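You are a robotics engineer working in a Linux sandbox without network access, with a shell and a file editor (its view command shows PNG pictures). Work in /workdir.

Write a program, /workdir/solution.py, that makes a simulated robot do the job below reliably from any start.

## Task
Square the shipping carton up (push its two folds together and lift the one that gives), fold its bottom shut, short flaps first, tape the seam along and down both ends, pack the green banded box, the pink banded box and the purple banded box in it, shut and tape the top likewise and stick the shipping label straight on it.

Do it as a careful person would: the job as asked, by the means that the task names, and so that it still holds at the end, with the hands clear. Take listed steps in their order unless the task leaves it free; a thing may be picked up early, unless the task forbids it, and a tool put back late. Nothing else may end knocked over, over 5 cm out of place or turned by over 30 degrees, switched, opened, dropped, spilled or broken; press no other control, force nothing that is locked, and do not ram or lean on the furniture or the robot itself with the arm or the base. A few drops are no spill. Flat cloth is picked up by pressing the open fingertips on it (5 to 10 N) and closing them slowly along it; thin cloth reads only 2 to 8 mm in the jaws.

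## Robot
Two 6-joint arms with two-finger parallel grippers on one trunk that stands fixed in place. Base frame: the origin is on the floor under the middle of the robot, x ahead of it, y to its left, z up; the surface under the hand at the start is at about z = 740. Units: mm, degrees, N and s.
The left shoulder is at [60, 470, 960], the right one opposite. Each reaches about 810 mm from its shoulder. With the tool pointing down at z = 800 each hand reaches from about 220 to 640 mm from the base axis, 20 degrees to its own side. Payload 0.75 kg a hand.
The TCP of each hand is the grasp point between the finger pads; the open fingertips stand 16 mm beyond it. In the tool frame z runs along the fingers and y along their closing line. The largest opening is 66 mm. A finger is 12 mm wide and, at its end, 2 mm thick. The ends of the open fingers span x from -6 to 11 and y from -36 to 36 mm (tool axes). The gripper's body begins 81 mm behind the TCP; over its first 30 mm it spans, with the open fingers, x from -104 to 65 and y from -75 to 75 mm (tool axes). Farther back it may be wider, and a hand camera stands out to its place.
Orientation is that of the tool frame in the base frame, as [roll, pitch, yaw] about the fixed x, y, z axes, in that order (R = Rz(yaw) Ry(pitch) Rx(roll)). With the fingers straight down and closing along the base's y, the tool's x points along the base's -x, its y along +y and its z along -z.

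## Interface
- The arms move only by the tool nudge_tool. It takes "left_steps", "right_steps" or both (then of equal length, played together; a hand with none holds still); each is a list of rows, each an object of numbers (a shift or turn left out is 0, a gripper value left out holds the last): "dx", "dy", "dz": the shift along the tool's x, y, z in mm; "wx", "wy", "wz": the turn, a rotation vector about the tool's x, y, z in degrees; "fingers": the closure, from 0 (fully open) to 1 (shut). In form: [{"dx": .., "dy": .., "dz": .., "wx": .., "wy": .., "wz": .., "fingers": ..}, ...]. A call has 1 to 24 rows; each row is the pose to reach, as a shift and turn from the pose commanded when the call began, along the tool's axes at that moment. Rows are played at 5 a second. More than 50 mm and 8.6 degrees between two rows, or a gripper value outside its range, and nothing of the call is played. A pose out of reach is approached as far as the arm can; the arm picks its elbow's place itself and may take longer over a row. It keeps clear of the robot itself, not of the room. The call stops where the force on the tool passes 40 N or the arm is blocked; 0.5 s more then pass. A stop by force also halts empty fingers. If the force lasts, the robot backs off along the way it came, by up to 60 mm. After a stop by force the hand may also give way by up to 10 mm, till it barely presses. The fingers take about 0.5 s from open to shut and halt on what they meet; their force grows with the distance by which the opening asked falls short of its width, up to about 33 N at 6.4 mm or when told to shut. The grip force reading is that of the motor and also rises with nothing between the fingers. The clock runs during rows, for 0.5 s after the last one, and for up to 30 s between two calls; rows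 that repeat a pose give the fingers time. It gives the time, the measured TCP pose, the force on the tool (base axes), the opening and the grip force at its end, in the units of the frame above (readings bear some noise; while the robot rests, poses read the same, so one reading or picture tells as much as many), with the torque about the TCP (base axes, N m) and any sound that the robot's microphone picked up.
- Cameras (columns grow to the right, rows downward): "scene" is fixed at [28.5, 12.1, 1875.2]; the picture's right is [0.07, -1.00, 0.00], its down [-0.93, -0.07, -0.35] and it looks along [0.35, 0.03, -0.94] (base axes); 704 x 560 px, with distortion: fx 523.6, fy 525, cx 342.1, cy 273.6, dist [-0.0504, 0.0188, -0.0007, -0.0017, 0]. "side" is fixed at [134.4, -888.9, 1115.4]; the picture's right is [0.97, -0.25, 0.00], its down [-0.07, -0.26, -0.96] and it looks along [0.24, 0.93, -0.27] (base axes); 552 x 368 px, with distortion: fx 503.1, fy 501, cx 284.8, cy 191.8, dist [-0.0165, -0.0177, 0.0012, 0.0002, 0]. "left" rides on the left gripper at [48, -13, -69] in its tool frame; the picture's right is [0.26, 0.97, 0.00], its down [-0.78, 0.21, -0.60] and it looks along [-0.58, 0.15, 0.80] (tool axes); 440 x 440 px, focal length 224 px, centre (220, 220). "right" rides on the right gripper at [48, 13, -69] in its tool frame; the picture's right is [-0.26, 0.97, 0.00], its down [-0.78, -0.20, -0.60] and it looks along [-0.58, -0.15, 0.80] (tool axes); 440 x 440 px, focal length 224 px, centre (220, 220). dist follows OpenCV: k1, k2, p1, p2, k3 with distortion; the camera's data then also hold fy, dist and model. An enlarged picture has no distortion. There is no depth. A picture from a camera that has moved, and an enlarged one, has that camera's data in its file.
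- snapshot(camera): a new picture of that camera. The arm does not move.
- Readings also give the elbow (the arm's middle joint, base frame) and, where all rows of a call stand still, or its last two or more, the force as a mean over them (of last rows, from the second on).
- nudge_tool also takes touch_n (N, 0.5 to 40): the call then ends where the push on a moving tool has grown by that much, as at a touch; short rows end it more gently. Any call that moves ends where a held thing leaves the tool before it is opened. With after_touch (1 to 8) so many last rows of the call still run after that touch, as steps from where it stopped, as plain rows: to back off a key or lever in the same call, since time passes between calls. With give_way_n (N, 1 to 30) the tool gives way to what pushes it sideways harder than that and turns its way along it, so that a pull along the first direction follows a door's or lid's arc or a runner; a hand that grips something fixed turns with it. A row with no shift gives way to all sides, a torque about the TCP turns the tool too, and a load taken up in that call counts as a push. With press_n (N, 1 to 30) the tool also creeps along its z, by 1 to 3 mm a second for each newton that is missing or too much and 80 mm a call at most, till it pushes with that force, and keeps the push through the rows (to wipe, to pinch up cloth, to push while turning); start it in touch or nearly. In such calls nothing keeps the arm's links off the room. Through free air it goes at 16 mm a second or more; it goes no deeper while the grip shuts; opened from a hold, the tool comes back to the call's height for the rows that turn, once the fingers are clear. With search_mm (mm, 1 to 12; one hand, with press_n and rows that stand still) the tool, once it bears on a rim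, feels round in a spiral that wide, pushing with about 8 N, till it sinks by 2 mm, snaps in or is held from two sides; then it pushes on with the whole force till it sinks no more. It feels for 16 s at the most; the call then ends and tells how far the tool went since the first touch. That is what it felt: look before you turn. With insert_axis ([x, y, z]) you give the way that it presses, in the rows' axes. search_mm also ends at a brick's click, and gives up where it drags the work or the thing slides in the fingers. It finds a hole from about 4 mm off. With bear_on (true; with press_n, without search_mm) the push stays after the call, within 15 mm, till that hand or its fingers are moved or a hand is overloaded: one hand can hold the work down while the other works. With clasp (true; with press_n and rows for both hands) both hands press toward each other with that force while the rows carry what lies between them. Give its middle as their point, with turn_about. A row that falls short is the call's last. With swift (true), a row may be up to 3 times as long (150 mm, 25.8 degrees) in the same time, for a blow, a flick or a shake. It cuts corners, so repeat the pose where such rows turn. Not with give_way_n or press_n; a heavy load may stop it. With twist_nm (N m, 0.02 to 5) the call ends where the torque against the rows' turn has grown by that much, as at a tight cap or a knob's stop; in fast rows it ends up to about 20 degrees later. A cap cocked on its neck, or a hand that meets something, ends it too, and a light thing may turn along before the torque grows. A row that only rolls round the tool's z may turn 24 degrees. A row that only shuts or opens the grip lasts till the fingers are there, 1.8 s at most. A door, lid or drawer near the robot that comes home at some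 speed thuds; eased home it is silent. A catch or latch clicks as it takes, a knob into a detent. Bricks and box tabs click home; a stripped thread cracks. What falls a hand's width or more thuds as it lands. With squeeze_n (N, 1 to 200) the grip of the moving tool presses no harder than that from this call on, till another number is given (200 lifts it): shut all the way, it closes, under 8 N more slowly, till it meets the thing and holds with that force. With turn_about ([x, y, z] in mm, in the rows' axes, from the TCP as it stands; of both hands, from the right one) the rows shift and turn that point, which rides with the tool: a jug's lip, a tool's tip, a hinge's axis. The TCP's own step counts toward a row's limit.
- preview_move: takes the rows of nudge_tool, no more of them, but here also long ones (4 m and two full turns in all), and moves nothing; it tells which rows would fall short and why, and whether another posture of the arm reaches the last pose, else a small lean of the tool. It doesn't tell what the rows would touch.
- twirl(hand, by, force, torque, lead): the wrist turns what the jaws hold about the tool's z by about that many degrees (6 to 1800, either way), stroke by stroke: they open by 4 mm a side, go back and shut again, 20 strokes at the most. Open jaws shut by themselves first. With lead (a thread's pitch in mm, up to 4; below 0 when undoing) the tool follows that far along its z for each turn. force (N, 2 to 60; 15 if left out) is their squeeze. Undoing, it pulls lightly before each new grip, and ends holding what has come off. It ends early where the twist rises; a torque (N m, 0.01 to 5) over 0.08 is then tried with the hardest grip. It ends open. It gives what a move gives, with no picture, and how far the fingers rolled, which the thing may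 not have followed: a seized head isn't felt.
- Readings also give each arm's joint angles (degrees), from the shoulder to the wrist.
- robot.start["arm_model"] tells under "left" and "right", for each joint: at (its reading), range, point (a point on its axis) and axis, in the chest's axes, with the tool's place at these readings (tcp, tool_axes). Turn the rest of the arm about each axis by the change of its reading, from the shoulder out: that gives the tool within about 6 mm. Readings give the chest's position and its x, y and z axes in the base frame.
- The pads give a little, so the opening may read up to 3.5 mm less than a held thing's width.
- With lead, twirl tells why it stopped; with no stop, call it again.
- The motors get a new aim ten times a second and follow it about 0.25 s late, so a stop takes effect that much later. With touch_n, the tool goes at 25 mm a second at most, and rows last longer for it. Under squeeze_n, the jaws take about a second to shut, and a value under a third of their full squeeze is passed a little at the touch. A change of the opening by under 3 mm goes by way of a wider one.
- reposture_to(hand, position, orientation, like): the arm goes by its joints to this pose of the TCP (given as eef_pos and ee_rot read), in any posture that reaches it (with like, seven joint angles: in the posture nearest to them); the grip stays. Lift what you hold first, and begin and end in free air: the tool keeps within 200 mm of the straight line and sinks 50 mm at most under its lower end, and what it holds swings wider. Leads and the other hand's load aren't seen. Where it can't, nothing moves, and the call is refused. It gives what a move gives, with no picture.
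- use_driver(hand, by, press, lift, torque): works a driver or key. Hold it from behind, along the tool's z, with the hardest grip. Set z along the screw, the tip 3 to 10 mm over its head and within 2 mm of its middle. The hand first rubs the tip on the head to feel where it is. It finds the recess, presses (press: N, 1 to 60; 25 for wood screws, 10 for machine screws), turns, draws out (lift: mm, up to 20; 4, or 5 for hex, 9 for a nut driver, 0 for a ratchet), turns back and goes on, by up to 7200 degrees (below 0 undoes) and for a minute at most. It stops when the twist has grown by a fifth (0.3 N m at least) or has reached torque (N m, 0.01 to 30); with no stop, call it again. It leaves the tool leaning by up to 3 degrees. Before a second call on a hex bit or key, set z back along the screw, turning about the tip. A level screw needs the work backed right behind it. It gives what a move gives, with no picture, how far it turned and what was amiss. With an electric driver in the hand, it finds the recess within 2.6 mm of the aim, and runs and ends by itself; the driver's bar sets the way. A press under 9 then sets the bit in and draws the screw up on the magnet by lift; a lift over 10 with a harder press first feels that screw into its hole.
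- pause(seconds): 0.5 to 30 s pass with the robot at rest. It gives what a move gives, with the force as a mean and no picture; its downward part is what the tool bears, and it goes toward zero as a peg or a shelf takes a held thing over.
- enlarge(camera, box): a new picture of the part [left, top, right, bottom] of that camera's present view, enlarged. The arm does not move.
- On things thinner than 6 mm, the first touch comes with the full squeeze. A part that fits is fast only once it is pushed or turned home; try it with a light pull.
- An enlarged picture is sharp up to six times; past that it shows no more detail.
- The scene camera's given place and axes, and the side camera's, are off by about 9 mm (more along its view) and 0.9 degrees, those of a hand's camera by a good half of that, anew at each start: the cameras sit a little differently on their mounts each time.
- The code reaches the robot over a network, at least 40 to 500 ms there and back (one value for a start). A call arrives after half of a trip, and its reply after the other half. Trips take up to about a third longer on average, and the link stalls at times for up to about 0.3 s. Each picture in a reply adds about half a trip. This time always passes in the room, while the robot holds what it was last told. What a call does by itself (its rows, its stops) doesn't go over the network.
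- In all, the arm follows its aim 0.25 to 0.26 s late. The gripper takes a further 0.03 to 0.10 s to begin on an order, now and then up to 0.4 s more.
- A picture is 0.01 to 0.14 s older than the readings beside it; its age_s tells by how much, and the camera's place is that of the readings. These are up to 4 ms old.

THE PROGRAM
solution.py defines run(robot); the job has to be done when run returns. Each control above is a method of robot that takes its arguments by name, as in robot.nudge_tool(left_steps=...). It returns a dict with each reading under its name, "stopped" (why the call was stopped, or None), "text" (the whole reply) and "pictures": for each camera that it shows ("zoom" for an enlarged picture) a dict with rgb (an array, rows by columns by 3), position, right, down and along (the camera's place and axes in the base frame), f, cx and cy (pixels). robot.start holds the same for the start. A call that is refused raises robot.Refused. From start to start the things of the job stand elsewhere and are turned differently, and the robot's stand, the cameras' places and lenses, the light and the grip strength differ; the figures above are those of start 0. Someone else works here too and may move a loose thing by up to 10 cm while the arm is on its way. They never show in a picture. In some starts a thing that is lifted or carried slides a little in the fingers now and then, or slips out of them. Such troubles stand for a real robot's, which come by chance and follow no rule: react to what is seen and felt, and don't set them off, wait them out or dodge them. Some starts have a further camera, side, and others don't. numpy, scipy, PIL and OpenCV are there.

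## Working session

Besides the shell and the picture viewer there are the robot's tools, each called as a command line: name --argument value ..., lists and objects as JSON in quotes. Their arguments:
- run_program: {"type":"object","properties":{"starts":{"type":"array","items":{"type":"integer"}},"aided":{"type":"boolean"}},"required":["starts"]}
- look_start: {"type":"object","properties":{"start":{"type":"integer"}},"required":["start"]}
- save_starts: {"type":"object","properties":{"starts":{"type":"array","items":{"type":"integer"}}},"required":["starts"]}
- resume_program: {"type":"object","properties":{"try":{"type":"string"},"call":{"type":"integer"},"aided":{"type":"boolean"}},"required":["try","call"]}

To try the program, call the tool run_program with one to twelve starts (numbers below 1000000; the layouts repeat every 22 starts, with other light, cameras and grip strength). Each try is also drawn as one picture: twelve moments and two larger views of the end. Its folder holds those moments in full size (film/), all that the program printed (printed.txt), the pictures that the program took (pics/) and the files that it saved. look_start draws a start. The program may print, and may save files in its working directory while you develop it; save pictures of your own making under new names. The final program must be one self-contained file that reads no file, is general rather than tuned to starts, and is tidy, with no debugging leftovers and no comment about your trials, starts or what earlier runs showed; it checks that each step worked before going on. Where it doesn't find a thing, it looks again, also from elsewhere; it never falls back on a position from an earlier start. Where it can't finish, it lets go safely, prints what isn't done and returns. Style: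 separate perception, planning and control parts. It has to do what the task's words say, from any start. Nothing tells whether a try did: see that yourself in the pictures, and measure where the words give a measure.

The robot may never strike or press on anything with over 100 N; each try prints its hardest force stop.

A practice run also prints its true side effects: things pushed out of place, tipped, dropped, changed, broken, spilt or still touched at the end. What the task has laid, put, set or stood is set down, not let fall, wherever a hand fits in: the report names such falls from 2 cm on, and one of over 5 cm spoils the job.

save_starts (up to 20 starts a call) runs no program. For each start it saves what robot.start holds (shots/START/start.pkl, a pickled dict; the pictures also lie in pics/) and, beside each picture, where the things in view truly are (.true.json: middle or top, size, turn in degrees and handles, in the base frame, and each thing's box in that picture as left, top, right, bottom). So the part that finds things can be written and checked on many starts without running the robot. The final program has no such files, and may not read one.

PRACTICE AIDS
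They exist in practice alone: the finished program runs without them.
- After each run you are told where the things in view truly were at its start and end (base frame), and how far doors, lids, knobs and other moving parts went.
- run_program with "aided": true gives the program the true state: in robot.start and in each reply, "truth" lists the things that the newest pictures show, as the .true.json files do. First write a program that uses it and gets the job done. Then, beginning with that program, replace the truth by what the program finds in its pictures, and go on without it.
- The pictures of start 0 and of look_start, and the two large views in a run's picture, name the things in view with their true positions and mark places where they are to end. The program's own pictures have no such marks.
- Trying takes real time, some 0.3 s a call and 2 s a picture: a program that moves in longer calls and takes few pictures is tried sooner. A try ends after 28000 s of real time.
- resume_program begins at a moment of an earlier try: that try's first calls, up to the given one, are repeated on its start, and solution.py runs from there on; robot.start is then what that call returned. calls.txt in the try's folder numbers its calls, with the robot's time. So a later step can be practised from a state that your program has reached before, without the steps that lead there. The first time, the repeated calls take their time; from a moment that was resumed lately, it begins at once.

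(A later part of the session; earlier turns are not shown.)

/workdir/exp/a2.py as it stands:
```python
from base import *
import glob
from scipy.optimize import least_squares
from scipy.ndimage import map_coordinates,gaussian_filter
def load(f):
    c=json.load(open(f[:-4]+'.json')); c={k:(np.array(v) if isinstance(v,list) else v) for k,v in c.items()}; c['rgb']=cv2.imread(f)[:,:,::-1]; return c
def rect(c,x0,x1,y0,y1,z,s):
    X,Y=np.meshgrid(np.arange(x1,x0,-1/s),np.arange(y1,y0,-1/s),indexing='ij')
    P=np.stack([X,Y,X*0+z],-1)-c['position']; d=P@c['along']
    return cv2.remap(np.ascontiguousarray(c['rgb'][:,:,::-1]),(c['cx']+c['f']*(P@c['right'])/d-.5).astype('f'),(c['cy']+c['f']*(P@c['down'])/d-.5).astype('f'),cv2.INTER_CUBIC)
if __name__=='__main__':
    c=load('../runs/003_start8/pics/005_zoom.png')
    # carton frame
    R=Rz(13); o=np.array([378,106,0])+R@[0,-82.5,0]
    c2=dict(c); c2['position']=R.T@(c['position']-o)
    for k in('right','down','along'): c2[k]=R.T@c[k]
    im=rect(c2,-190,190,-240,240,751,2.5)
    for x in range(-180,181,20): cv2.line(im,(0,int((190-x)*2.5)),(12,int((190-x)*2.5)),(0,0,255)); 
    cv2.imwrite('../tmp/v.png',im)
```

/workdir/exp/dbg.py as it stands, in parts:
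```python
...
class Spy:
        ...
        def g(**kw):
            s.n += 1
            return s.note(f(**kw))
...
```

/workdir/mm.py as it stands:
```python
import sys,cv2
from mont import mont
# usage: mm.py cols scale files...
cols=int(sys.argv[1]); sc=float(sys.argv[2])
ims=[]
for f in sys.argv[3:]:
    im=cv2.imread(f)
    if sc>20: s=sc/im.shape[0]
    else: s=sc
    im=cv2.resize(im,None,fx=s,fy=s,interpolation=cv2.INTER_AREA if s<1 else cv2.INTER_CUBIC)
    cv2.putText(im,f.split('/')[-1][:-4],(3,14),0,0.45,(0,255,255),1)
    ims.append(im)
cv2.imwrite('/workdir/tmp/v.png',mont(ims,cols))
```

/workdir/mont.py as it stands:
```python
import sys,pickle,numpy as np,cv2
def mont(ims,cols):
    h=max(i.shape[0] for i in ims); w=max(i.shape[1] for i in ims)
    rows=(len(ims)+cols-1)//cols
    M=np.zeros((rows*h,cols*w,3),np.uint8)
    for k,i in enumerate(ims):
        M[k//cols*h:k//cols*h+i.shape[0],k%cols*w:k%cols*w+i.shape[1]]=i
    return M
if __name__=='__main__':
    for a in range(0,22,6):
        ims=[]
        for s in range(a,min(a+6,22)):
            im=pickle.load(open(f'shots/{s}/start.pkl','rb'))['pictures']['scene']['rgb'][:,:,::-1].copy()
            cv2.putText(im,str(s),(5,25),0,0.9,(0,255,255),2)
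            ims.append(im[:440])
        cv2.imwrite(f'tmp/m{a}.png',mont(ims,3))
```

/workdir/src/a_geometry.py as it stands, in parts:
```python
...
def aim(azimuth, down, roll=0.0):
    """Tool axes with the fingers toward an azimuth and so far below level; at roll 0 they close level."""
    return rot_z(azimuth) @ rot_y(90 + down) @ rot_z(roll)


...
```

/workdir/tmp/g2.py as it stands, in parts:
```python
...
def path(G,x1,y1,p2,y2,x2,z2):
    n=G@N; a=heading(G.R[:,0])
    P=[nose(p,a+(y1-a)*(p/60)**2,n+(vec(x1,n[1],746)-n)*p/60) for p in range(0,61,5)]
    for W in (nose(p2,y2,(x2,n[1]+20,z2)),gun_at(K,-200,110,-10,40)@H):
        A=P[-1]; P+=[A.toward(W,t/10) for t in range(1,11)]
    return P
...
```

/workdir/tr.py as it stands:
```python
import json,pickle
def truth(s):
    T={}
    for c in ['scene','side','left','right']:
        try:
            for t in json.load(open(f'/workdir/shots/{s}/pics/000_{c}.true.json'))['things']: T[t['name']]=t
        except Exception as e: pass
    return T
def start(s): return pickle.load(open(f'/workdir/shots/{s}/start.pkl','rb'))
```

View /workdir/tmp/v.png

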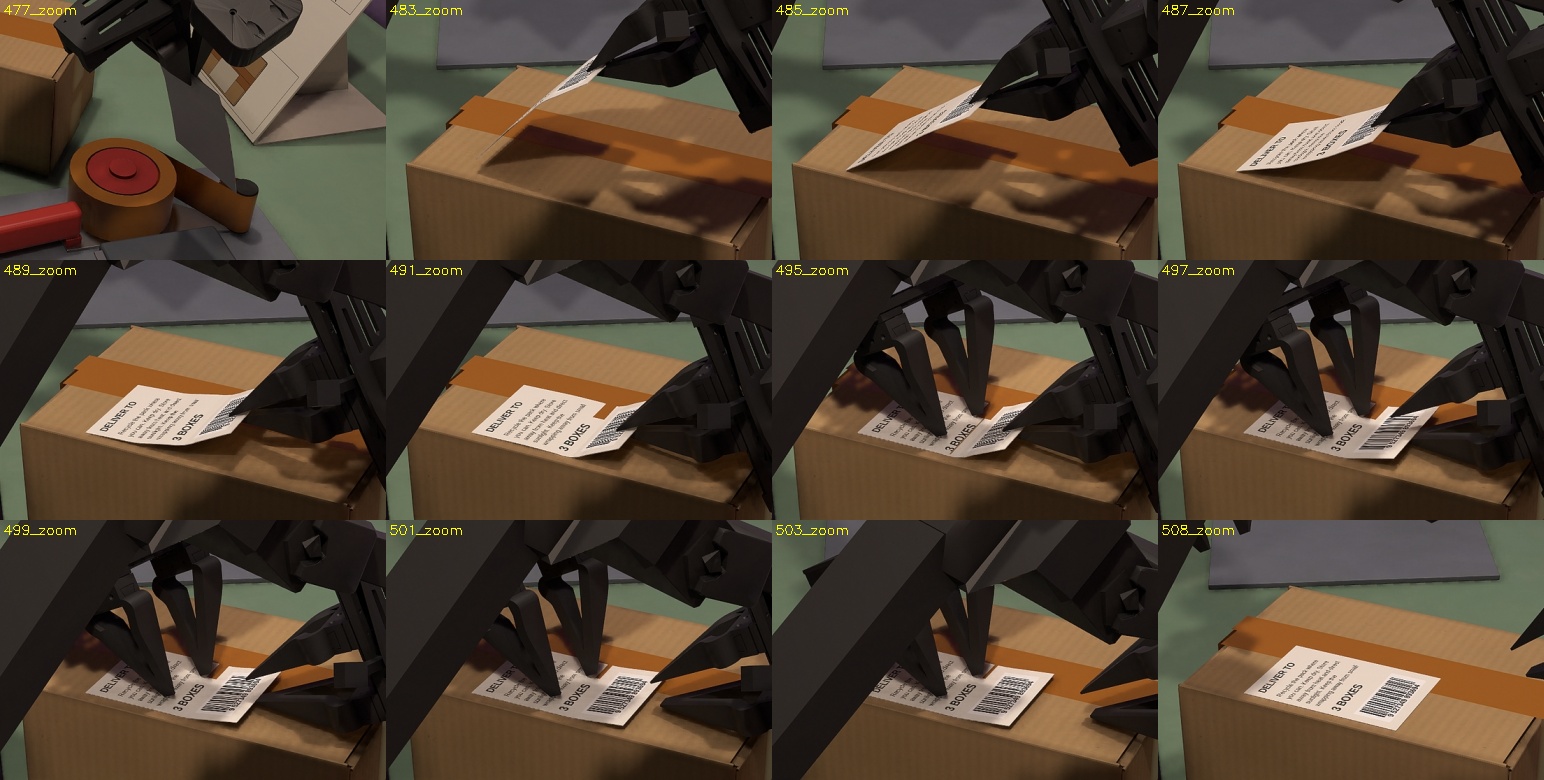

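```bash
cd /workdir
ls shots | sort -n | tr '\n' ' '; python3 - <<'E'
from tr import *
import collections
c=collections.Counter()
for s in range(22):
    for k in truth(s): c[k]+=1
print(c)
E
python3 mm.py 6 250 $(for s in 0 1 2 3 4 5 6 7 8 9 10 11 12 13 15 16 18 20; do echo shots/$s/pics/000_scene.png; done); cat exp/a1.py exp/a3.py; ls -d --full-time -l runs/04[5-9]* runs/05* | cut -c30-
```

```text
0 1 2 3 4 5 6 7 8 9 10 11 12 13 14 15 16 17 18 19 20 21 Counter({'green banded box': 22, 'shipping carton inside': 22, 'pink banded box': 22, 'purple banded box': 22, 'shipping label': 22, 'shipping carton left bottom flap': 22, 'shipping carton left wall': 22, 'shipping carton front bottom flap': 21, 'shipping carton back bottom flap': 20, 'shipping carton back wall': 20, 'shipping carton back top flap': 20, 'shipping carton': 18, 'shipping carton front top flap': 18, 'shipping carton right bottom flap': 17, 'shipping carton left top flap': 14, 'shipping carton right wall': 14, 'red tape gun': 13, 'goods board': 10, 'shipping carton right top flap': 6, 'label feeder': 2, 'tape gun board': 2})
from a2 import *
def segs():
    S=[] # (alternatives of 3D segments, outward normal)
    for sx in(1,-1):
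        S.append(([[[sx*x,y,z] for y in(195,48)] for x,z in((145,750.5),(149,743.5),(149,740))],[sx,0,0]))
        S.append(([[[sx*x,y,z] for y in(28,-195)] for x,z in((149,752.5),(145,743.5))],[sx,0,0]))
        for sy in(1,-1):
            S.append(([[[sx*x,sy*201,z] for x in(140,72)] for z in((749,740) if sy>0 else (752.5,746))],[0,sy,0]))
    for sy in(1,-1): S.append(([[[x,sy*204.3,z] for x in(55,-55)] for z in((749,740) if sy>0 else (752.5,746))],[0,sy,0]))
    return S
def solve(c,O):
    im=gaussian_filter(c['rgb'].astype(float),(0.7,0.7,0)); s=(im[...,0]-im[...,1])/(im[...,0]+im[...,1]+20); V=im.max(2)
    R0=np.c_[c['right'],c['down'],c['along']]; p0=c['position']
    def pj(x,P):
        Q=(P-p0-x[:3])@(Rot.from_rotvec(x[3:],degrees=True).as_matrix()@R0); return c['f']*Q[...,:2]/np.maximum(Q[...,2:],1)+219.5
    x=np.zeros(6)
    for rad in(35,25,12,6,4):
        PP=[];UU=[];NN=[];G=[]
        for k,(alts,n) in enumerate(segs()):
            A=np.array(alts)+O; t=np.linspace(0,1,20)[:,None]; P=A[:,None,0]*(1-t)+A[:,None,1]*t
            u=pj(x,P); d=unit(u[0,-1]-u[0,0]); nn=np.array([d[1],-d[0]]); 
            if nn@(pj(x,P[0,10]+n)-u[0,10])<0: nn=-nn
            j=np.argmax(u[:,10]@nn); P=P[j]; u=u[j]
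            o=np.arange(-rad,rad+.1,.25); W=u[:,None]+o[:,None]*nn
            def g(I,w): return map_coordinates(I,[w[...,1],w[...,0]],order=1,cval=np.nan)
            a,b=g(s,W-nn*1.2),g(s,W+nn*1.2); e=np.nan_to_num(a-b)*(np.minimum(g(V,W-nn*3),g(V,W+nn*3))>45)*(g(s,W-3*nn)>0.05)*(g(s,W+3*nn)<0.02)
            i=e.argmax(1); ok=e.max(1)>0.06
            PP+=list(P[ok]); UU+=list((u+o[i][:,None]*nn)[ok]); NN+=[nn]*ok.sum(); G+=[tuple(n)]*ok.sum()
        if len(PP)<30: return None
        PP,UU,NN=map(np.array,(PP,UU,NN))
        r=least_squares(lambda x:np.r_[((pj(x,PP)-UU)*NN).sum(1),x[:3]/20,x[3:]/5],x,loss='cauchy',f_scale=rad/8); x=r.x
    cov=np.linalg.inv(r.jac.T@r.jac)
    return x,np.median(np.abs(r.fun)),len(set(G)),np.sqrt(np.diag(cov))
for run in ('008_start14','008_start9'):
    D,T=pickle.load(open(f'../runs/{run}/id.pkl','rb'))
    F=sorted(f for f in glob.glob(f'../runs/{run}/pics/*t.png') if '/000' not in f)
    for i,(d,f) in enumerate(zip(D,F)):
        h=d['h']; q=ik(h,d['p'],d['R']); Q=d['Q']
        s=solve(load(f),np.array([378,30.5,0]))
        d['s']=s
        if s is None or s[2]<4: d['s']=None; continue
        x=s[0]; dR=Rot.from_rotvec(x[3:],degrees=True).as_matrix()
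        dp=d['cam']['position']+x[:3]+dR@(d['p']-d['cam']['position'])-d['p']
        if i%2==0: print(h[0],np.round(Q[-1]).astype(int),np.sign(np.round(Q[-1]-Q[-4])).astype(int),'e',q-Q[-1],'| dp',dp,'rot',d['R'].T@x[3:],'%.1f'%s[1],'%.1f'%s[3][:3].max())
    pickle.dump(D,open(f'../tmp/{run}.pkl','wb')); print()
from base import *
from scipy.optimize import least_squares
np.set_printoptions(precision=2)
def grav(h,q):
    p,R=fk(h,q); s=-1 if h=='left' else 1
    A=Rz(s*q[0])@Ry(q[1]); F=A@Ry(q[2]-90); el=SH[h]+A@UP; w=el+F[:,0]*300; G=F@Rx(s*q[3])
    ms=[(SH[h]+A@UP*0.7,0.8),(el+F[:,0]*170,0.75),(w+R[:,2]*70,0.7)]
    t=lambda o,ax,m: sum(np.cross(c-o,[0,0,-9.81e-3*k])@ax for c,k in m)
    return np.array([0,t(SH[h],A[:,1],ms),t(el,A[:,1],ms[1:]),t(w,s*F[:,0],ms[2:]),t(w,G[:,1],ms[2:]),0])
if __name__=='__main__':
 for run in ('008_start14','008_start9'):
  D=pickle.load(open(f'../tmp/{run}.pkl','rb'))
  for h in H:
    E=[d for d in D if d['h']==h and d['s'] is not None]
    for d in E:
        d['qm']=ik(h,d['p'],d['R']); d['g']=grav(h,d['qm']); d['dir']=np.tanh((d['Q'][-1]-d['Q'][-4])*2)
        c=d['cam']; d['Rc']=np.c_[c['right'],c['down'],c['along']]; x=d['s'][0]
        d['Rt']=Rot.from_rotvec(x[3:],degrees=True).as_matrix()@d['Rc']; d['pt']=c['position']+x[:3]
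    for mode in (0,1,2,3):
        def res(x):
            o=[]
            for d in E:
                q=d['qm']+x[:6]+(mode>=1)*x[12:18]*d['g']+(mode==2)*x[18:24]*d['dir']
                p,R=fk(h,q); p=p+(mode==3)*x[18:21]
                Rc=R@Rot.from_rotvec(x[9:12],degrees=True).as_matrix()@d['R'].T@d['Rc']; pc=p+R@(d['R'].T@(d['cam']['position']-d['p'])+x[6:9])
                o+=list(pc-d['pt'])+list(5*Rot.from_matrix(Rc@d['Rt'].T).as_rotvec(degrees=True))
            return np.r_[o,x[:6]/5,x[6:9]/10,x[9:12]/1,x[12:24]/5]
        r=least_squares(res,np.zeros(24),loss='soft_l1'); f=r.fun[:6*len(E)].reshape(-1,6)
        print(run[4:],h[0],mode,'rms',np.sqrt((f[:,:3]**2).mean()).round(2),(np.sqrt((f[:,3:]**2).mean())/5).round(2),'dq',r.x[:6],'cam',r.x[6:12],'g',r.x[13:17] if mode else '',r.x[18:24] if mode>1 else '')
    E=[d for d in D if d['h']==h]
    s=''
    for j in range(6):
        A=[];y=[]
        for d in E:
            qm=ik(h,d['p'],d['R']); dq=d['Q'][-1,j]-d['Q'][-5,j]
            if abs(dq)>0.7: A.append([1,np.sign(dq),grav(h,qm)[j]]); y.append(qm[j]-d['Q'][-1,j])
        A=np.array(A); k=np.linalg.lstsq(A,y,rcond=1e-3)[0]; s+=f' j{j}: {k} sd {np.std(A@k-y):.2f}'
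    print('   fric',s)
 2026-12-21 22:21:24.680703961 +0000 runs/045_start14
 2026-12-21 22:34:25.640703961 +0000 runs/046_start14
 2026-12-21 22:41:18.356703961 +0000 runs/047_start14
 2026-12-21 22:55:56.996703961 +0000 runs/048_start14
 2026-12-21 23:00:10.072703961 +0000 runs/049_start14
 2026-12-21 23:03:35.344703961 +0000 runs/050_start14
 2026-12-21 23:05:59.880703961 +0000 runs/051_start14
```

View /workdir/tmp/v.png

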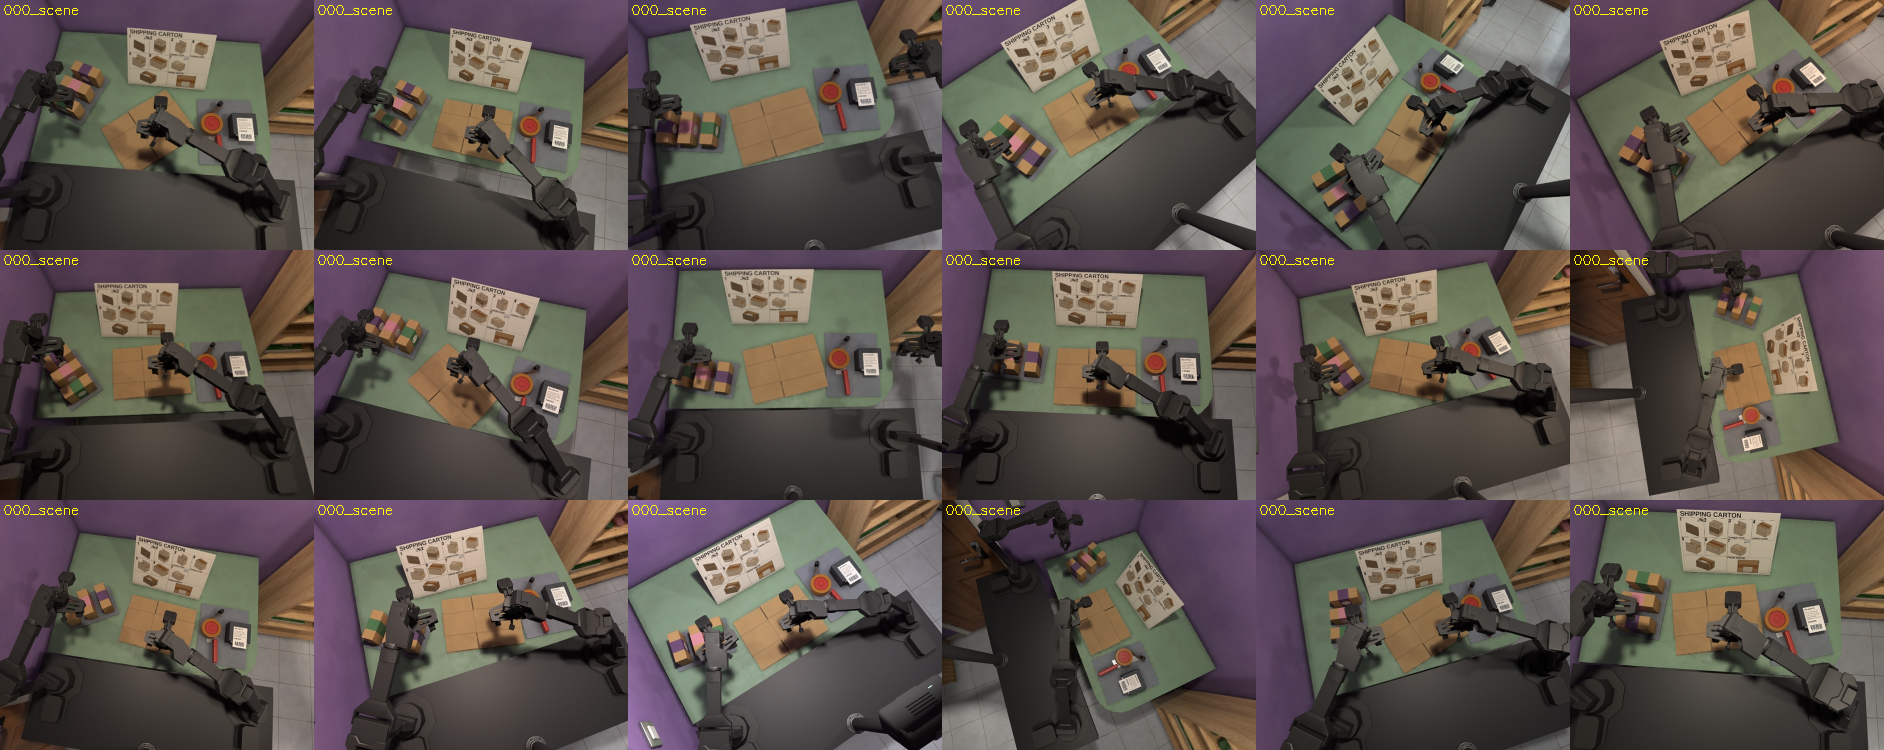

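save_starts --starts '[1001,2002,3003,4004,5005,6006,7007,8008,9009,1110,2221,3332,4443,5554,6665,7776,8887,9998]'

```text
shots/1001: start.pkl, pics/000_scene.true.json, pics/000_right.true.json, pics/000_left.true.json, pics/000_side.true.json
shots/2002: start.pkl, pics/000_scene.true.json, pics/000_right.true.json, pics/000_left.true.json, pics/000_side.true.json
shots/3003: start.pkl, pics/000_scene.true.json, pics/000_right.true.json, pics/000_left.true.json, pics/000_side.true.json
shots/4004: start.pkl, pics/000_scene.true.json, pics/000_right.true.json, pics/000_left.true.json, pics/000_side.true.json
shots/5005: start.pkl, pics/000_scene.true.json, pics/000_right.true.json, pics/000_left.true.json, pics/000_side.true.json
shots/6006: start.pkl, pics/000_scene.true.json, pics/000_right.true.json, pics/000_left.true.json, pics/000_side.true.json
shots/7007: start.pkl, pics/000_scene.true.json, pics/000_right.true.json, pics/000_left.true.json, pics/000_side.true.json
shots/8008: start.pkl, pics/000_scene.true.json, pics/000_right.true.json, pics/000_left.true.json, pics/000_side.true.json
shots/9009: start.pkl, pics/000_scene.true.json, pics/000_right.true.json, pics/000_left.true.json, pics/000_side.true.json
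shots/1110: start.pkl, pics/000_scene.true.json, pics/000_right.true.json, pics/000_left.true.json, pics/000_side.true.json
shots/2221: start.pkl, pics/000_scene.true.json, pics/000_right.true.json, pics/000_left.true.json, pics/000_side.true.json
shots/3332: start.pkl, pics/000_scene.true.json, pics/000_right.true.json, pics/000_left.true.json, pics/000_side.true.json
shots/4443: start.pkl, pics/000_scene.true.json, pics/000_right.true.json, pics/000_left.true.json, pics/000_side.true.json
shots/5554: start.pkl, pics/000_scene.true.json, pics/000_right.true.json, pics/000_left.true.json, pics/000_side.true.json
shots/6665: start.pkl, pics/000_scene.true.json, pics/000_right.true.json, pics/000_left.true.json, pics/000_side.true.json
shots/7776: start.pkl, pics/000_scene.true.json, pics/000_right.true.json, pics/000_left.true.json, pics/000_side.true.json
shots/8887: start.pkl, pics/000_scene.true.json, pics/000_right.true.json, pics/000_left.true.json, pics/000_side.true.json
shots/9998: start.pkl, pics/000_scene.true.json, pics/000_right.true.json, pics/000_left.true.json, pics/000_side.true.json
```

```bash
cd /workdir && cat > tmp/ortho.py <<'E'
import sys; sys.path.insert(0,'/workdir')
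from tr import *
import numpy as np, cv2
def proj(c,P):
    d=P-c['position']; z=d@c['along']; x=d@c['right']/z; y=d@c['down']/z
    k=c.get('dist')
    if k is not None:
        r=x*x+y*y; a=1+k[0]*r+k[1]*r*r+k[4]*r**3
        x,y=x*a+2*k[2]*x*y+k[3]*(r+2*x*x), y*a+k[2]*(r+2*y*y)+2*k[3]*x*y
    return np.stack([c['cx']+c['f']*x,c['cy']+c.get('fy',c['f'])*y],-1)
T=[]
for s in range(22):
    c=start(s)['pictures']['scene']
    X,Y=np.meshgrid(np.arange(750,100,-4.),np.arange(650,-600,-4.),indexing='ij')
    u=proj(c,np.stack([X,Y,X*0+740],-1)).astype('f4'); im=cv2.remap(c['rgb'],u[...,0],u[...,1],1)[...,::-1].copy()
    for x in (200,300,400,500): im[(750-x)//4,::3]=255
    for y in (-400,-200,0,200,400): im[::3,(650-y)//4]=255
    cv2.putText(im,str(s),(3,14),0,.5,(0,255,255)); T.append(im)
T+=[T[0]*0]*2
cv2.imwrite('/workdir/tmp/v.png',np.vstack([np.hstack(T[i:i+6]) for i in range(0,24,6)]))
print({k:(v if k!='rgb' else v.shape) for k,v in c.items()})
E
python3 tmp/ortho.py
```

```text
{'position': array([ 119.1,  300.7, 1910.9]), 'right': array([-0.6447, -0.7645,  0.    ]), 'down': array([-0.7183,  0.6057, -0.3424]), 'along': array([ 0.2617, -0.2207, -0.9396]), 'f': 499.3, 'cx': 342.1, 'cy': 273.6, 'fy': 500.6, 'dist': array([-0.0504,  0.0188, -0.0007, -0.0017,  0.    ]), 'model': 'radial', 'age_s': 0.041, 'rgb': (560, 704, 3)}
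```

View /workdir/tmp/v.png

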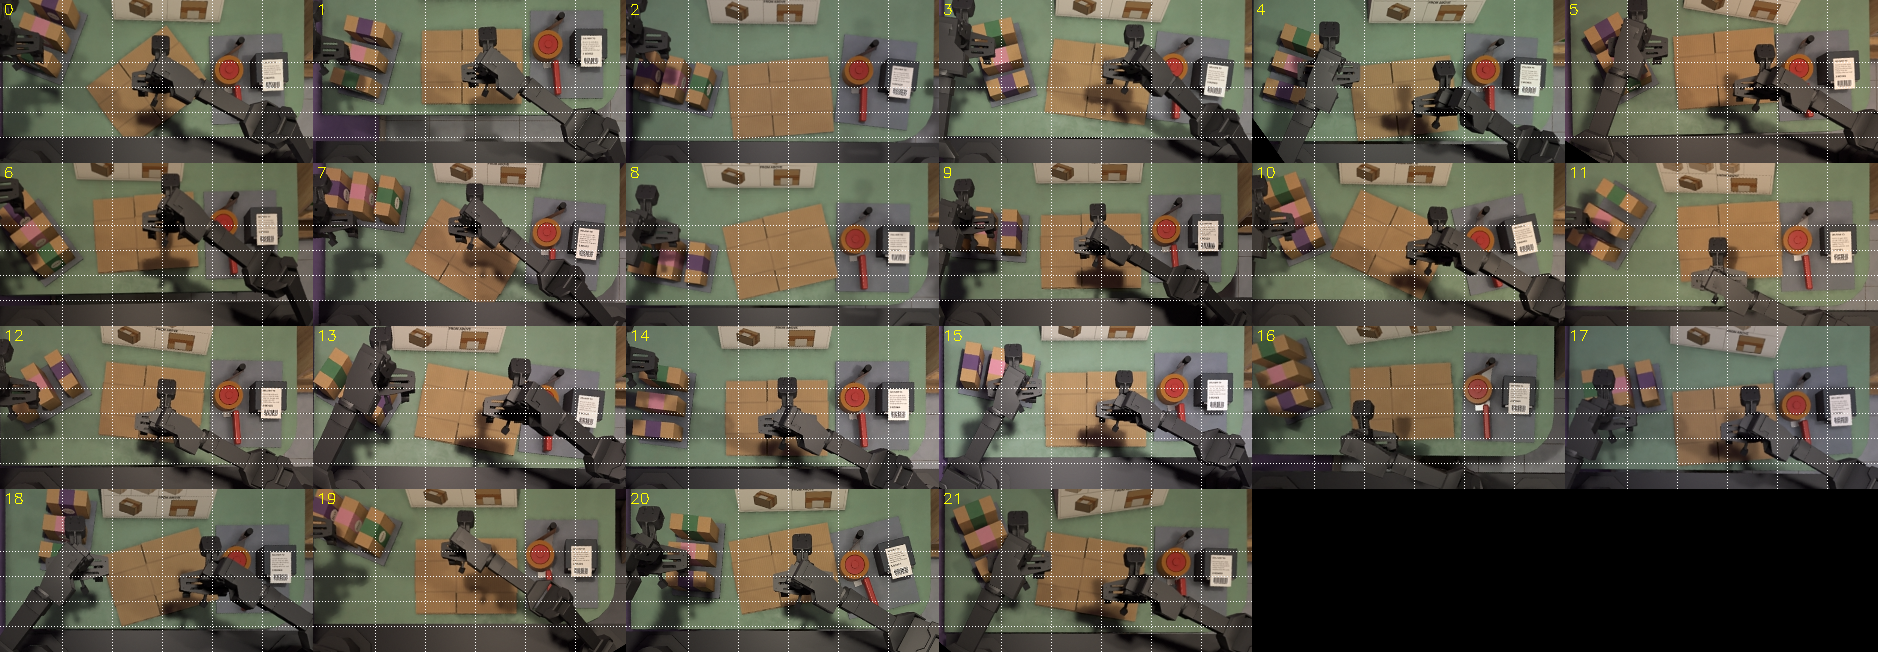

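```bash
cd /workdir && python3 mm.py 9 170 $(for s in 1001 2002 3003 4004 5005 6006 7007 8008 9009 1110 2221 3332 4443 5554 6665 7776 8887 9998; do echo shots/$s/pics/000_scene.png; done) && cp tmp/v.png tmp/v1.png && python3 mm.py 9 213 $(for s in 1001 2002 3003 4004 5005 6006 7007 8008 9009 1110 2221 3332 4443 5554 6665 7776 8887 9998; do echo shots/$s/pics/000_right.png; done) && python3 -c "
import cv2,numpy as np
a,b=cv2.imread('tmp/v1.png'),cv2.imread('tmp/v.png');w=min(a.shape[1],b.shape[1]);cv2.imwrite('tmp/v.png',np.vstack([a[:,:w],b[:,:w]]))
from tr import *
for s in (1001,2002,3003,4004,5005,6006,7007,8008,9009,1110,2221,3332,4443,5554,6665,7776,8887,9998):
    S=start(s);p=S['pictures'];print(s,s%22,p['scene']['position'],p['scene']['f'],p['right']['f'],p['left']['f'],p['right'].get('dist'),'side' in p,S['left_eef_pos'],S['right_eef_pos'],S['right_ee_rot'])
"
```

```text
1001 11 [ 394.2 -104.  1907.3] 399.1 224.4 224.4 None True [331.2, 364.5, 1102.7] [284.6, -45.6, 1045.6] [-179.1, -0.4, -179.7]
2002 0 [-125.1  141.4 2189.1] 727.2 224.4 224.4 None True [304.4, 287.4, 1125.4] [287.8, -23.7, 1064.7] [-179.1, -0.5, -179.8]
3003 11 [ 162.5  309.9 1856.5] 478.6 224.4 224.4 None True [332.8, 301.4, 1080.9] [288.4, -12.5, 1069.4] [-179.1, -0.4, -179.7]
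4004 0 [  39.  193. 2239.] 702.6 224.4 224.4 None True [307.4, 342.0, 1066.4] [288.2, 14.3, 1012.0] [-179.0, -0.5, -179.8]
5005 11 [   2.3    6.7 2210.3] 706.7 224.4 224.4 None True [426.7, 343.0, 1052.6] [288.7, -2.4, 1041.0] [-179.1, -0.4, -179.7]
6006 0 [ 169.5   40.9 1917.4] 526.8 224.4 224.4 None True [360.0, 386.3, 1051.5] [286.8, -31.7, 1055.8] [-179.1, -0.4, -179.7]
7007 11 [ 455.   225.8 1902.3] 467.1 224.4 224.4 None True [314.7, 274.8, 1083.7] [288.7, -6.1, 1056.5] [-179.1, -0.4, -179.8]
8008 0 [ 171.7   86.7 1917.6] 508.8 224.4 224.4 None True [341.9, 297.9, 1097.9] [288.0, 12.8, 1011.9] [-179.1, -0.4, -179.8]
9009 11 [ -79.1   13.2 2182.4] 705.2 224.4 224.4 None True [283.7, 211.5, 1129.0] [288.9, -1.1, 1057.5] [-179.1, -0.4, -179.8]
1110 10 [ 138.7  -63.5 1927.8] 551.2 224.4 224.4 None True [392.2, 413.5, 1059.6] [287.7, 22.8, 1012.4] [-179.2, -0.4, -179.9]
2221 21 [ 593.6   58.1 1958.5] 529.2 224.4 224.4 None True [322.9, 379.0, 1095.1] [288.1, 11.0, 1012.3] [-179.2, -0.5, -179.7]
3332 10 [ 166.5  245.6 1925.3] 475.3 224.4 224.4 None True [360.0, 447.7, 1051.3] [289.6, 3.2, 1054.9] [-179.7, -0.2, -179.9]
4443 21 [ 175.9 -126.7 1934.7] 449.6 224.4 224.4 None True [396.8, 400.5, 1047.4] [288.0, 20.6, 1012.4] [-179.2, -0.4, -179.8]
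5554 10 [  32.9   17.8 1901.7] 549.3 224.4 224.4 None True [312.3, 372.4, 1076.1] [288.1, 17.5, 1012.1] [-179.1, -0.4, -179.8]
6665 21 [ 143.1    8.7 1943.9] 532.1 224.4 224.4 None True [332.7, 323.6, 1098.9] [287.6, -21.9, 1053.3] [-179.2, -0.4, -179.7]
7776 10 [ 159.  -125.2 1923. ] 456.6 224.4 224.4 None True [326.5, 353.9, 1059.5] [287.3, 29.1, 1007.4] [-178.8, -0.6, -179.9]
8887 21 [  27.9  -56.5 1901.1] 563.4 224.4 224.4 None True [324.4, 356.0, 1075.0] [352.5, -12.1, 1012.4] [-179.2, -0.6, -179.7]
9998 10 [  21.  -209.4 2238.4] 648.0 224.4 224.4 None True [292.6, 335.8, 1121.2] [288.5, 2.0, 1012.2] [-179.1, -0.5, -179.9]
```

View /workdir/tmp/v.png

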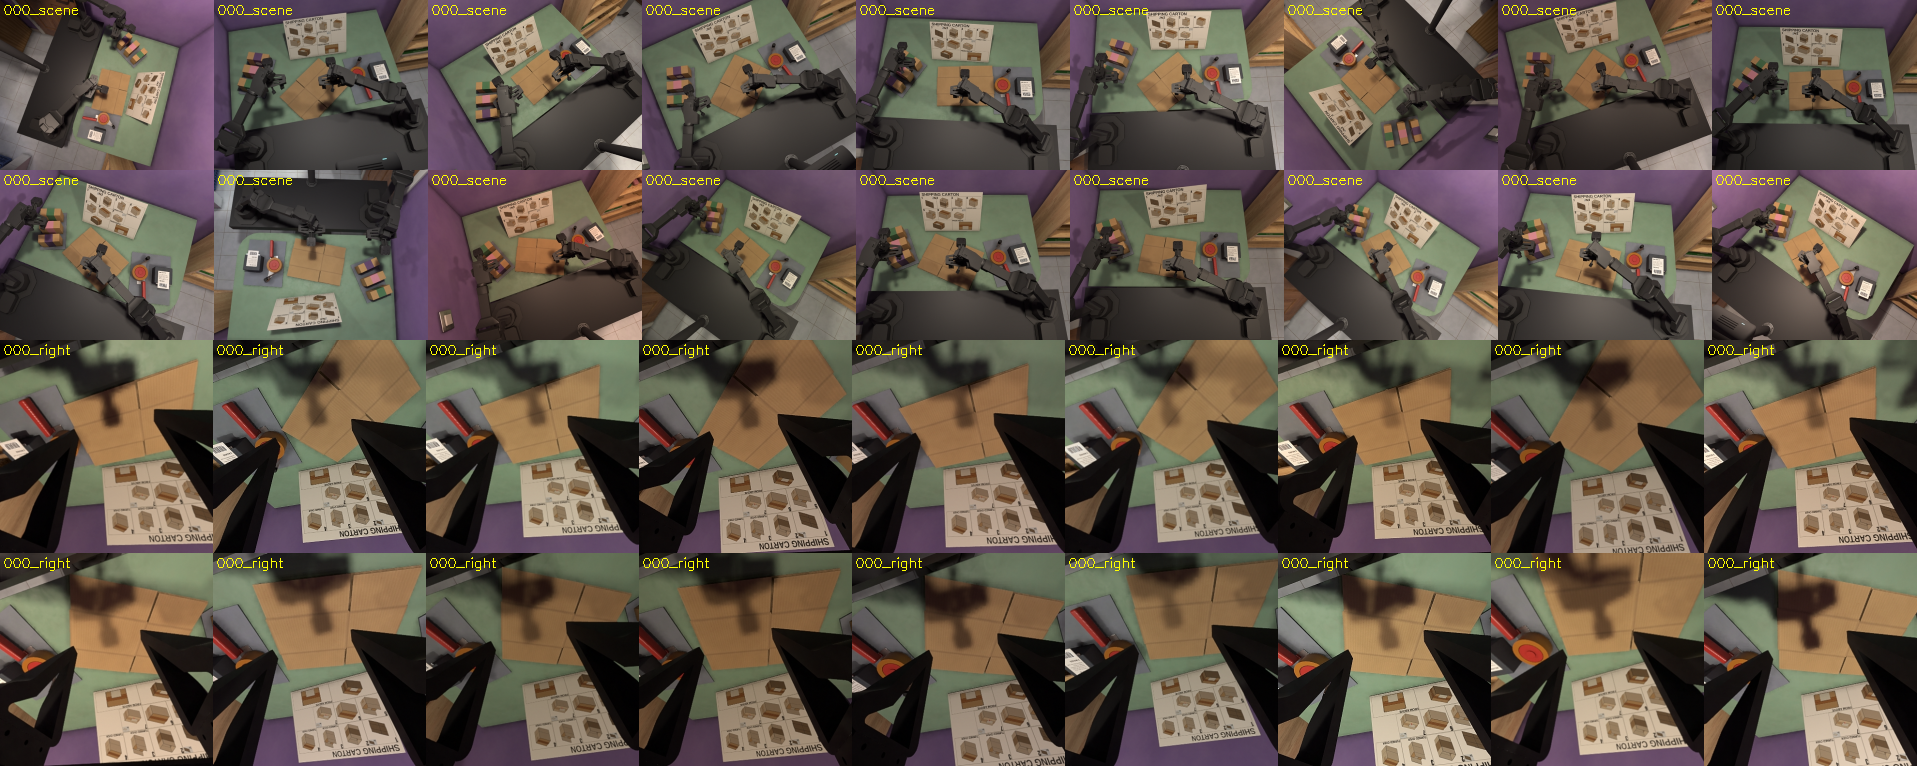

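```bash
cd /workdir && python3 - <<'E'
from tr import *
seen={}
for s in range(22):
    for k,v in truth(s).items(): seen.setdefault(k,v)
for k,v in seen.items(): print(k,{a:b for a,b in v.items() if a in('size','foot_top_z','handles')})
for s in range(22):
    T=truth(s); g=T['green banded box'];p=T['pink banded box'];u=T['purple banded box']
    print(s,T['shipping carton left wall']['centre'][:2],T['shipping carton left wall'].get('yaw'),g['centre'][:2],g['yaw'],p['centre'][:2],p['yaw'],u['centre'][:2],u['yaw'],T['shipping label']['centre'][:2],T['shipping label']['yaw'])
E
ls runs/051_start14/pics | head -8; cat runs/051_start14/pics/477_zoom.json; cd exp; python3 a3.py | cut -c1-230 | grep -v fric | grep -E ' [01] rms'; cat base.py | head -40
```

```text
shipping carton {'size': [240.0, 129.0, 4.0], 'foot_top_z': [740.0, 743.0]}
green banded box {'size': [146.0, 56.0, 108.0], 'foot_top_z': [746.0, 854.0]}
shipping carton inside {'size': [228.0, 153.0]}
pink banded box {'size': [146.0, 56.0, 108.0], 'foot_top_z': [746.0, 854.0]}
purple banded box {'size': [146.0, 56.0, 108.0], 'foot_top_z': [746.0, 854.0]}
shipping label {'size': [76.0, 114.0, 0.0], 'foot_top_z': [820.0, 822.0]}
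shipping carton front bottom flap {'handles': [[203.0, 72.0, 742.0]]}
shipping carton left bottom flap {'handles': [[223.0, 52.0, 749.0]]}
shipping carton back bottom flap {'handles': [[348.0, -122.0, 751.0]]}
shipping carton left wall {}
shipping carton back wall {}
shipping carton right bottom flap {'handles': [[335.0, -98.0, 744.0]]}
shipping carton front top flap {'handles': [[450.0, 209.0, 742.0]]}
shipping carton left top flap {'handles': [[425.0, 237.0, 749.0]]}
shipping carton back top flap {'handles': [[549.0, 77.0, 751.0]]}
shipping carton right top flap {'handles': [[569.0, 45.0, 745.0]]}
shipping carton right wall {}
goods board {'size': [190.0, 300.0, 6.0], 'foot_top_z': [740.0, 746.0]}
red tape gun {'size': [307.0, 125.0, 58.0], 'foot_top_z': [746.0, 804.0], 'handles': [[420.0, -300.0, 775.0]]}
label feeder {'size': [120.0, 118.0, 75.0], 'foot_top_z': [746.0, 821.0]}
tape gun board {'size': [290.0, 350.0, 6.0], 'foot_top_z': [740.0, 746.0]}
0 [316.0, 155.0] None [474.0, 477.0] -113.0 [567.0, 441.0] -111.0 [660.0, 405.0] -109.0 [406.0, -404.0] -88.0
1 [478.0, 150.0] None [400.0, 465.0] -107.0 [496.0, 440.0] -105.0 [593.0, 414.0] -103.0 [513.0, -417.0] -90.0
2 [347.0, 167.0] None [384.0, 347.0] -16.0 [408.0, 444.0] -14.0 [432.0, 541.0] -12.0 [402.0, -398.0] -96.0
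3 [423.0, 138.0] None [569.0, 420.0] 103.0 [472.0, 394.0] 105.0 [376.0, 368.0] 107.0 [397.0, -402.0] -97.0
4 [345.0, 160.0] None [559.0, 435.0] 70.0 [464.0, 466.0] 72.0 [369.0, 496.0] 74.0 [415.0, -408.0] -94.0
5 [439.0, 136.0] None [397.0, 390.0] -65.0 [486.0, 435.0] -63.0 [575.0, 480.0] -61.0 [399.0, -405.0] -88.0
6 [468.0, 172.0] None [362.0, 407.0] -56.0 [443.0, 465.0] -54.0 [525.0, 523.0] -52.0 [448.0, -399.0] -90.0
7 [436.0, 164.0] None [567.0, 348.0] -10.0 [581.0, 447.0] -8.0 [596.0, 546.0] -6.0 [399.0, -411.0] -96.0
8 [369.0, 143.0] None [373.0, 530.0] 168.0 [356.0, 431.0] 170.0 [338.0, 333.0] 172.0 [400.0, -409.0] -91.0
9 [378.0, 150.0] None [452.0, 533.0] 173.0 [443.0, 434.0] 175.0 [434.0, 334.0] 177.0 [413.0, -417.0] -90.0
10 [457.0, 196.0] None [584.0, 498.0] 110.0 [491.0, 460.0] 112.0 [399.0, 422.0] 114.0 [412.0, -404.0] -77.0
11 [435.0, 111.0] None [592.0, 386.0] 57.0 [506.0, 438.0] 59.0 [420.0, 489.0] 61.0 [413.0, -422.0] -88.0
12 [448.0, 148.0] None [432.0, 533.0] -153.0 [481.0, 446.0] -151.0 [530.0, 358.0] -149.0 [417.0, -422.0] -91.0
13 [437.0, 137.0] None [519.0, 539.0] 147.0 [468.0, 452.0] 149.0 [417.0, 366.0] 151.0 [390.0, -401.0] -96.0
14 [378.0, 150.0] None [517.0, 448.0] 81.0 [418.0, 461.0] 83.0 [319.0, 473.0] 85.0 [413.0, -417.0] -90.0
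15 [378.0, 150.0] None [487.0, 317.0] -14.0 [507.0, 415.0] -12.0 [527.0, 513.0] -10.0 [413.0, -417.0] -90.0
16 [439.0, 160.0] None [622.0, 494.0] 109.0 [529.0, 458.0] 111.0 [436.0, 422.0] 113.0 [454.0, -413.0] -92.0
17 [357.0, 132.0] None [473.0, 508.0] -172.0 [491.0, 410.0] -170.0 [509.0, 311.0] -168.0 [413.0, -406.0] -86.0
18 [360.0, 134.0] None [460.0, 396.0] -100.0 [560.0, 382.0] -98.0 [659.0, 369.0] -96.0 [411.0, -421.0] -90.0
19 [378.0, 150.0] None [526.0, 365.0] -25.0 [566.0, 457.0] -23.0 [606.0, 549.0] -21.0 [413.0, -417.0] -90.0
20 [405.0, 139.0] None [566.0, 355.0] 83.0 [466.0, 363.0] 85.0 [366.0, 372.0] 87.0 [433.0, -405.0] -76.0
21 [428.0, 176.0] None [623.0, 498.0] 111.0 [531.0, 459.0] 113.0 [439.0, 419.0] 115.0 [410.0, -405.0] -92.0
471_right.json
471_right.png
473_scene.json
473_scene.png
474_zoom.json
474_zoom.png
476_side.json
476_side.png
{"position": [183.4, -824.8, 1324.6], "right": [0.9778, -0.2096, 0.0], "down": [-0.108, -0.5039, -0.857], "along": [0.1796, 0.838, -0.5153], "f": 1122.1, "cx": -31.5, "cy": 60.8, "age_s": 0.12}start14 l 0 rms 1.38 0.15 dq [-0.07 -0.29  0.3   0.55 -0.63 -3.13] cam [ 0.02 -2.88  3.02 -0.13 -0.45  0.12] g  
start14 l 1 rms 1.36 0.15 dq [-0.08 -0.37  1.21  0.62 -0.57 -3.13] cam [ 0.01 -2.85  3.54 -0.14 -0.45  0.12] g [ 0.01 -0.3   1.51  1.  ] 
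start14 r 0 rms 1.86 0.22 dq [ 0.66 -0.35  0.72 -1.58 -2.26 -1.81] cam [-3.12  8.51  0.99  0.3  -0.23  0.02] g  
start14 r 1 rms 1.81 0.23 dq [ 0.62 -0.51 -1.19 -1.45 -2.07 -1.84] cam [-3.33  8.26  1.43  0.4  -0.26  0.02] g [ 0.03  0.57  1.98 -0.56] 
start9 l 0 rms 1.48 0.15 dq [-1.05 -0.46  0.8   3.34 -1.42 -0.68] cam [ 0.82 -0.39 -3.81 -0.34 -0.08  0.09] g  
start9 l 1 rms 1.48 0.14 dq [-1.05 -0.68  1.23  3.34 -1.38 -0.68] cam [ 0.81 -0.33 -3.47 -0.32 -0.07  0.08] g [ 0.03 -0.14  0.34  0.28] 
start9 r 0 rms 0.91 0.12 dq [-0.11  0.16 -0.03 -0.27  0.08 -2.48] cam [ 7.13  5.59 -2.98  0.33 -0.06 -0.04] g  
start9 r 1 rms 0.87 0.11 dq [-0.1   0.41 -1.42 -0.27  0.06 -2.47] cam [ 7.14  5.65 -3.5   0.36 -0.08 -0.05] g [-0.04  0.43 -0.   -0.72] 
import numpy as np, cv2, json, pickle, time
from scipy.spatial.transform import Rotation as Rot
np.set_printoptions(precision=1,suppress=True,linewidth=200)
H=('left','right')
_L=[]
def log(*a):
    if not _L: _L.append(open('log.txt','w',buffering=1))
    print(*a,file=_L[0])
def R_of(rpy): return Rot.from_euler('xyz',rpy,degrees=True).as_matrix()
def rot(axis,deg):
    a=np.array(axis,float); return Rot.from_rotvec(a/np.linalg.norm(a)*deg,degrees=True).as_matrix()
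def unit(v): v=np.array(v,float); return v/np.linalg.norm(v)
def frame(z,x=None,y=None):
    z=unit(z)
    if x is None: x=np.cross(np.array(y,float),z)
    x=np.array(x,float); x=unit(x-z*(x@z))
    return np.c_[x,np.cross(z,x),z]
def aim(az,down,roll=0):
    """fingers point toward azimuth az, 'down' degrees below level; hand camera below/behind at roll 0"""
    a,d=np.radians([az,down])
    z=np.array([np.cos(a)*np.cos(d),np.sin(a)*np.cos(d),-np.sin(d)])
    return frame(z,y=[-np.sin(a),np.cos(a),0])@rot([0,0,1],roll)
def proj(c,P):
    d=np.array(P)-c['position']
    z=d@c['along']; return np.array([c['cx']+c['f']*(d@c['right'])/z,c['cy']+c['f']*(d@c['down'])/z])
class B:
    def __init__(s,robot,cmd=None):
        s.r=robot; s.last=robot.start; s.cams=dict(robot.start.get('pictures',{})); s.T={}; s.fresh=set()
        s.p={h:np.array(robot.start[h+'_eef_pos'],float) for h in H}
        s.R={h:R_of(robot.start[h+'_ee_rot']) for h in H}
        if cmd:
            for h in cmd: s.p[h]=np.array(cmd[h][0],float); s.R[h]=cmd[h][1]
        s.f={h:None for h in H}
        s.note(robot.start)
    def note(s,r):
        if 'left_eef_pos' in r: s.last=r
        t=r.get('truth')
        if t:
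            if isinstance(t,dict): t=t.get('things',t)
            for x in t: n=x['name'].replace('shipping ','').replace('carton ',''); s.T[n]=x; s.fresh.add(n)
```

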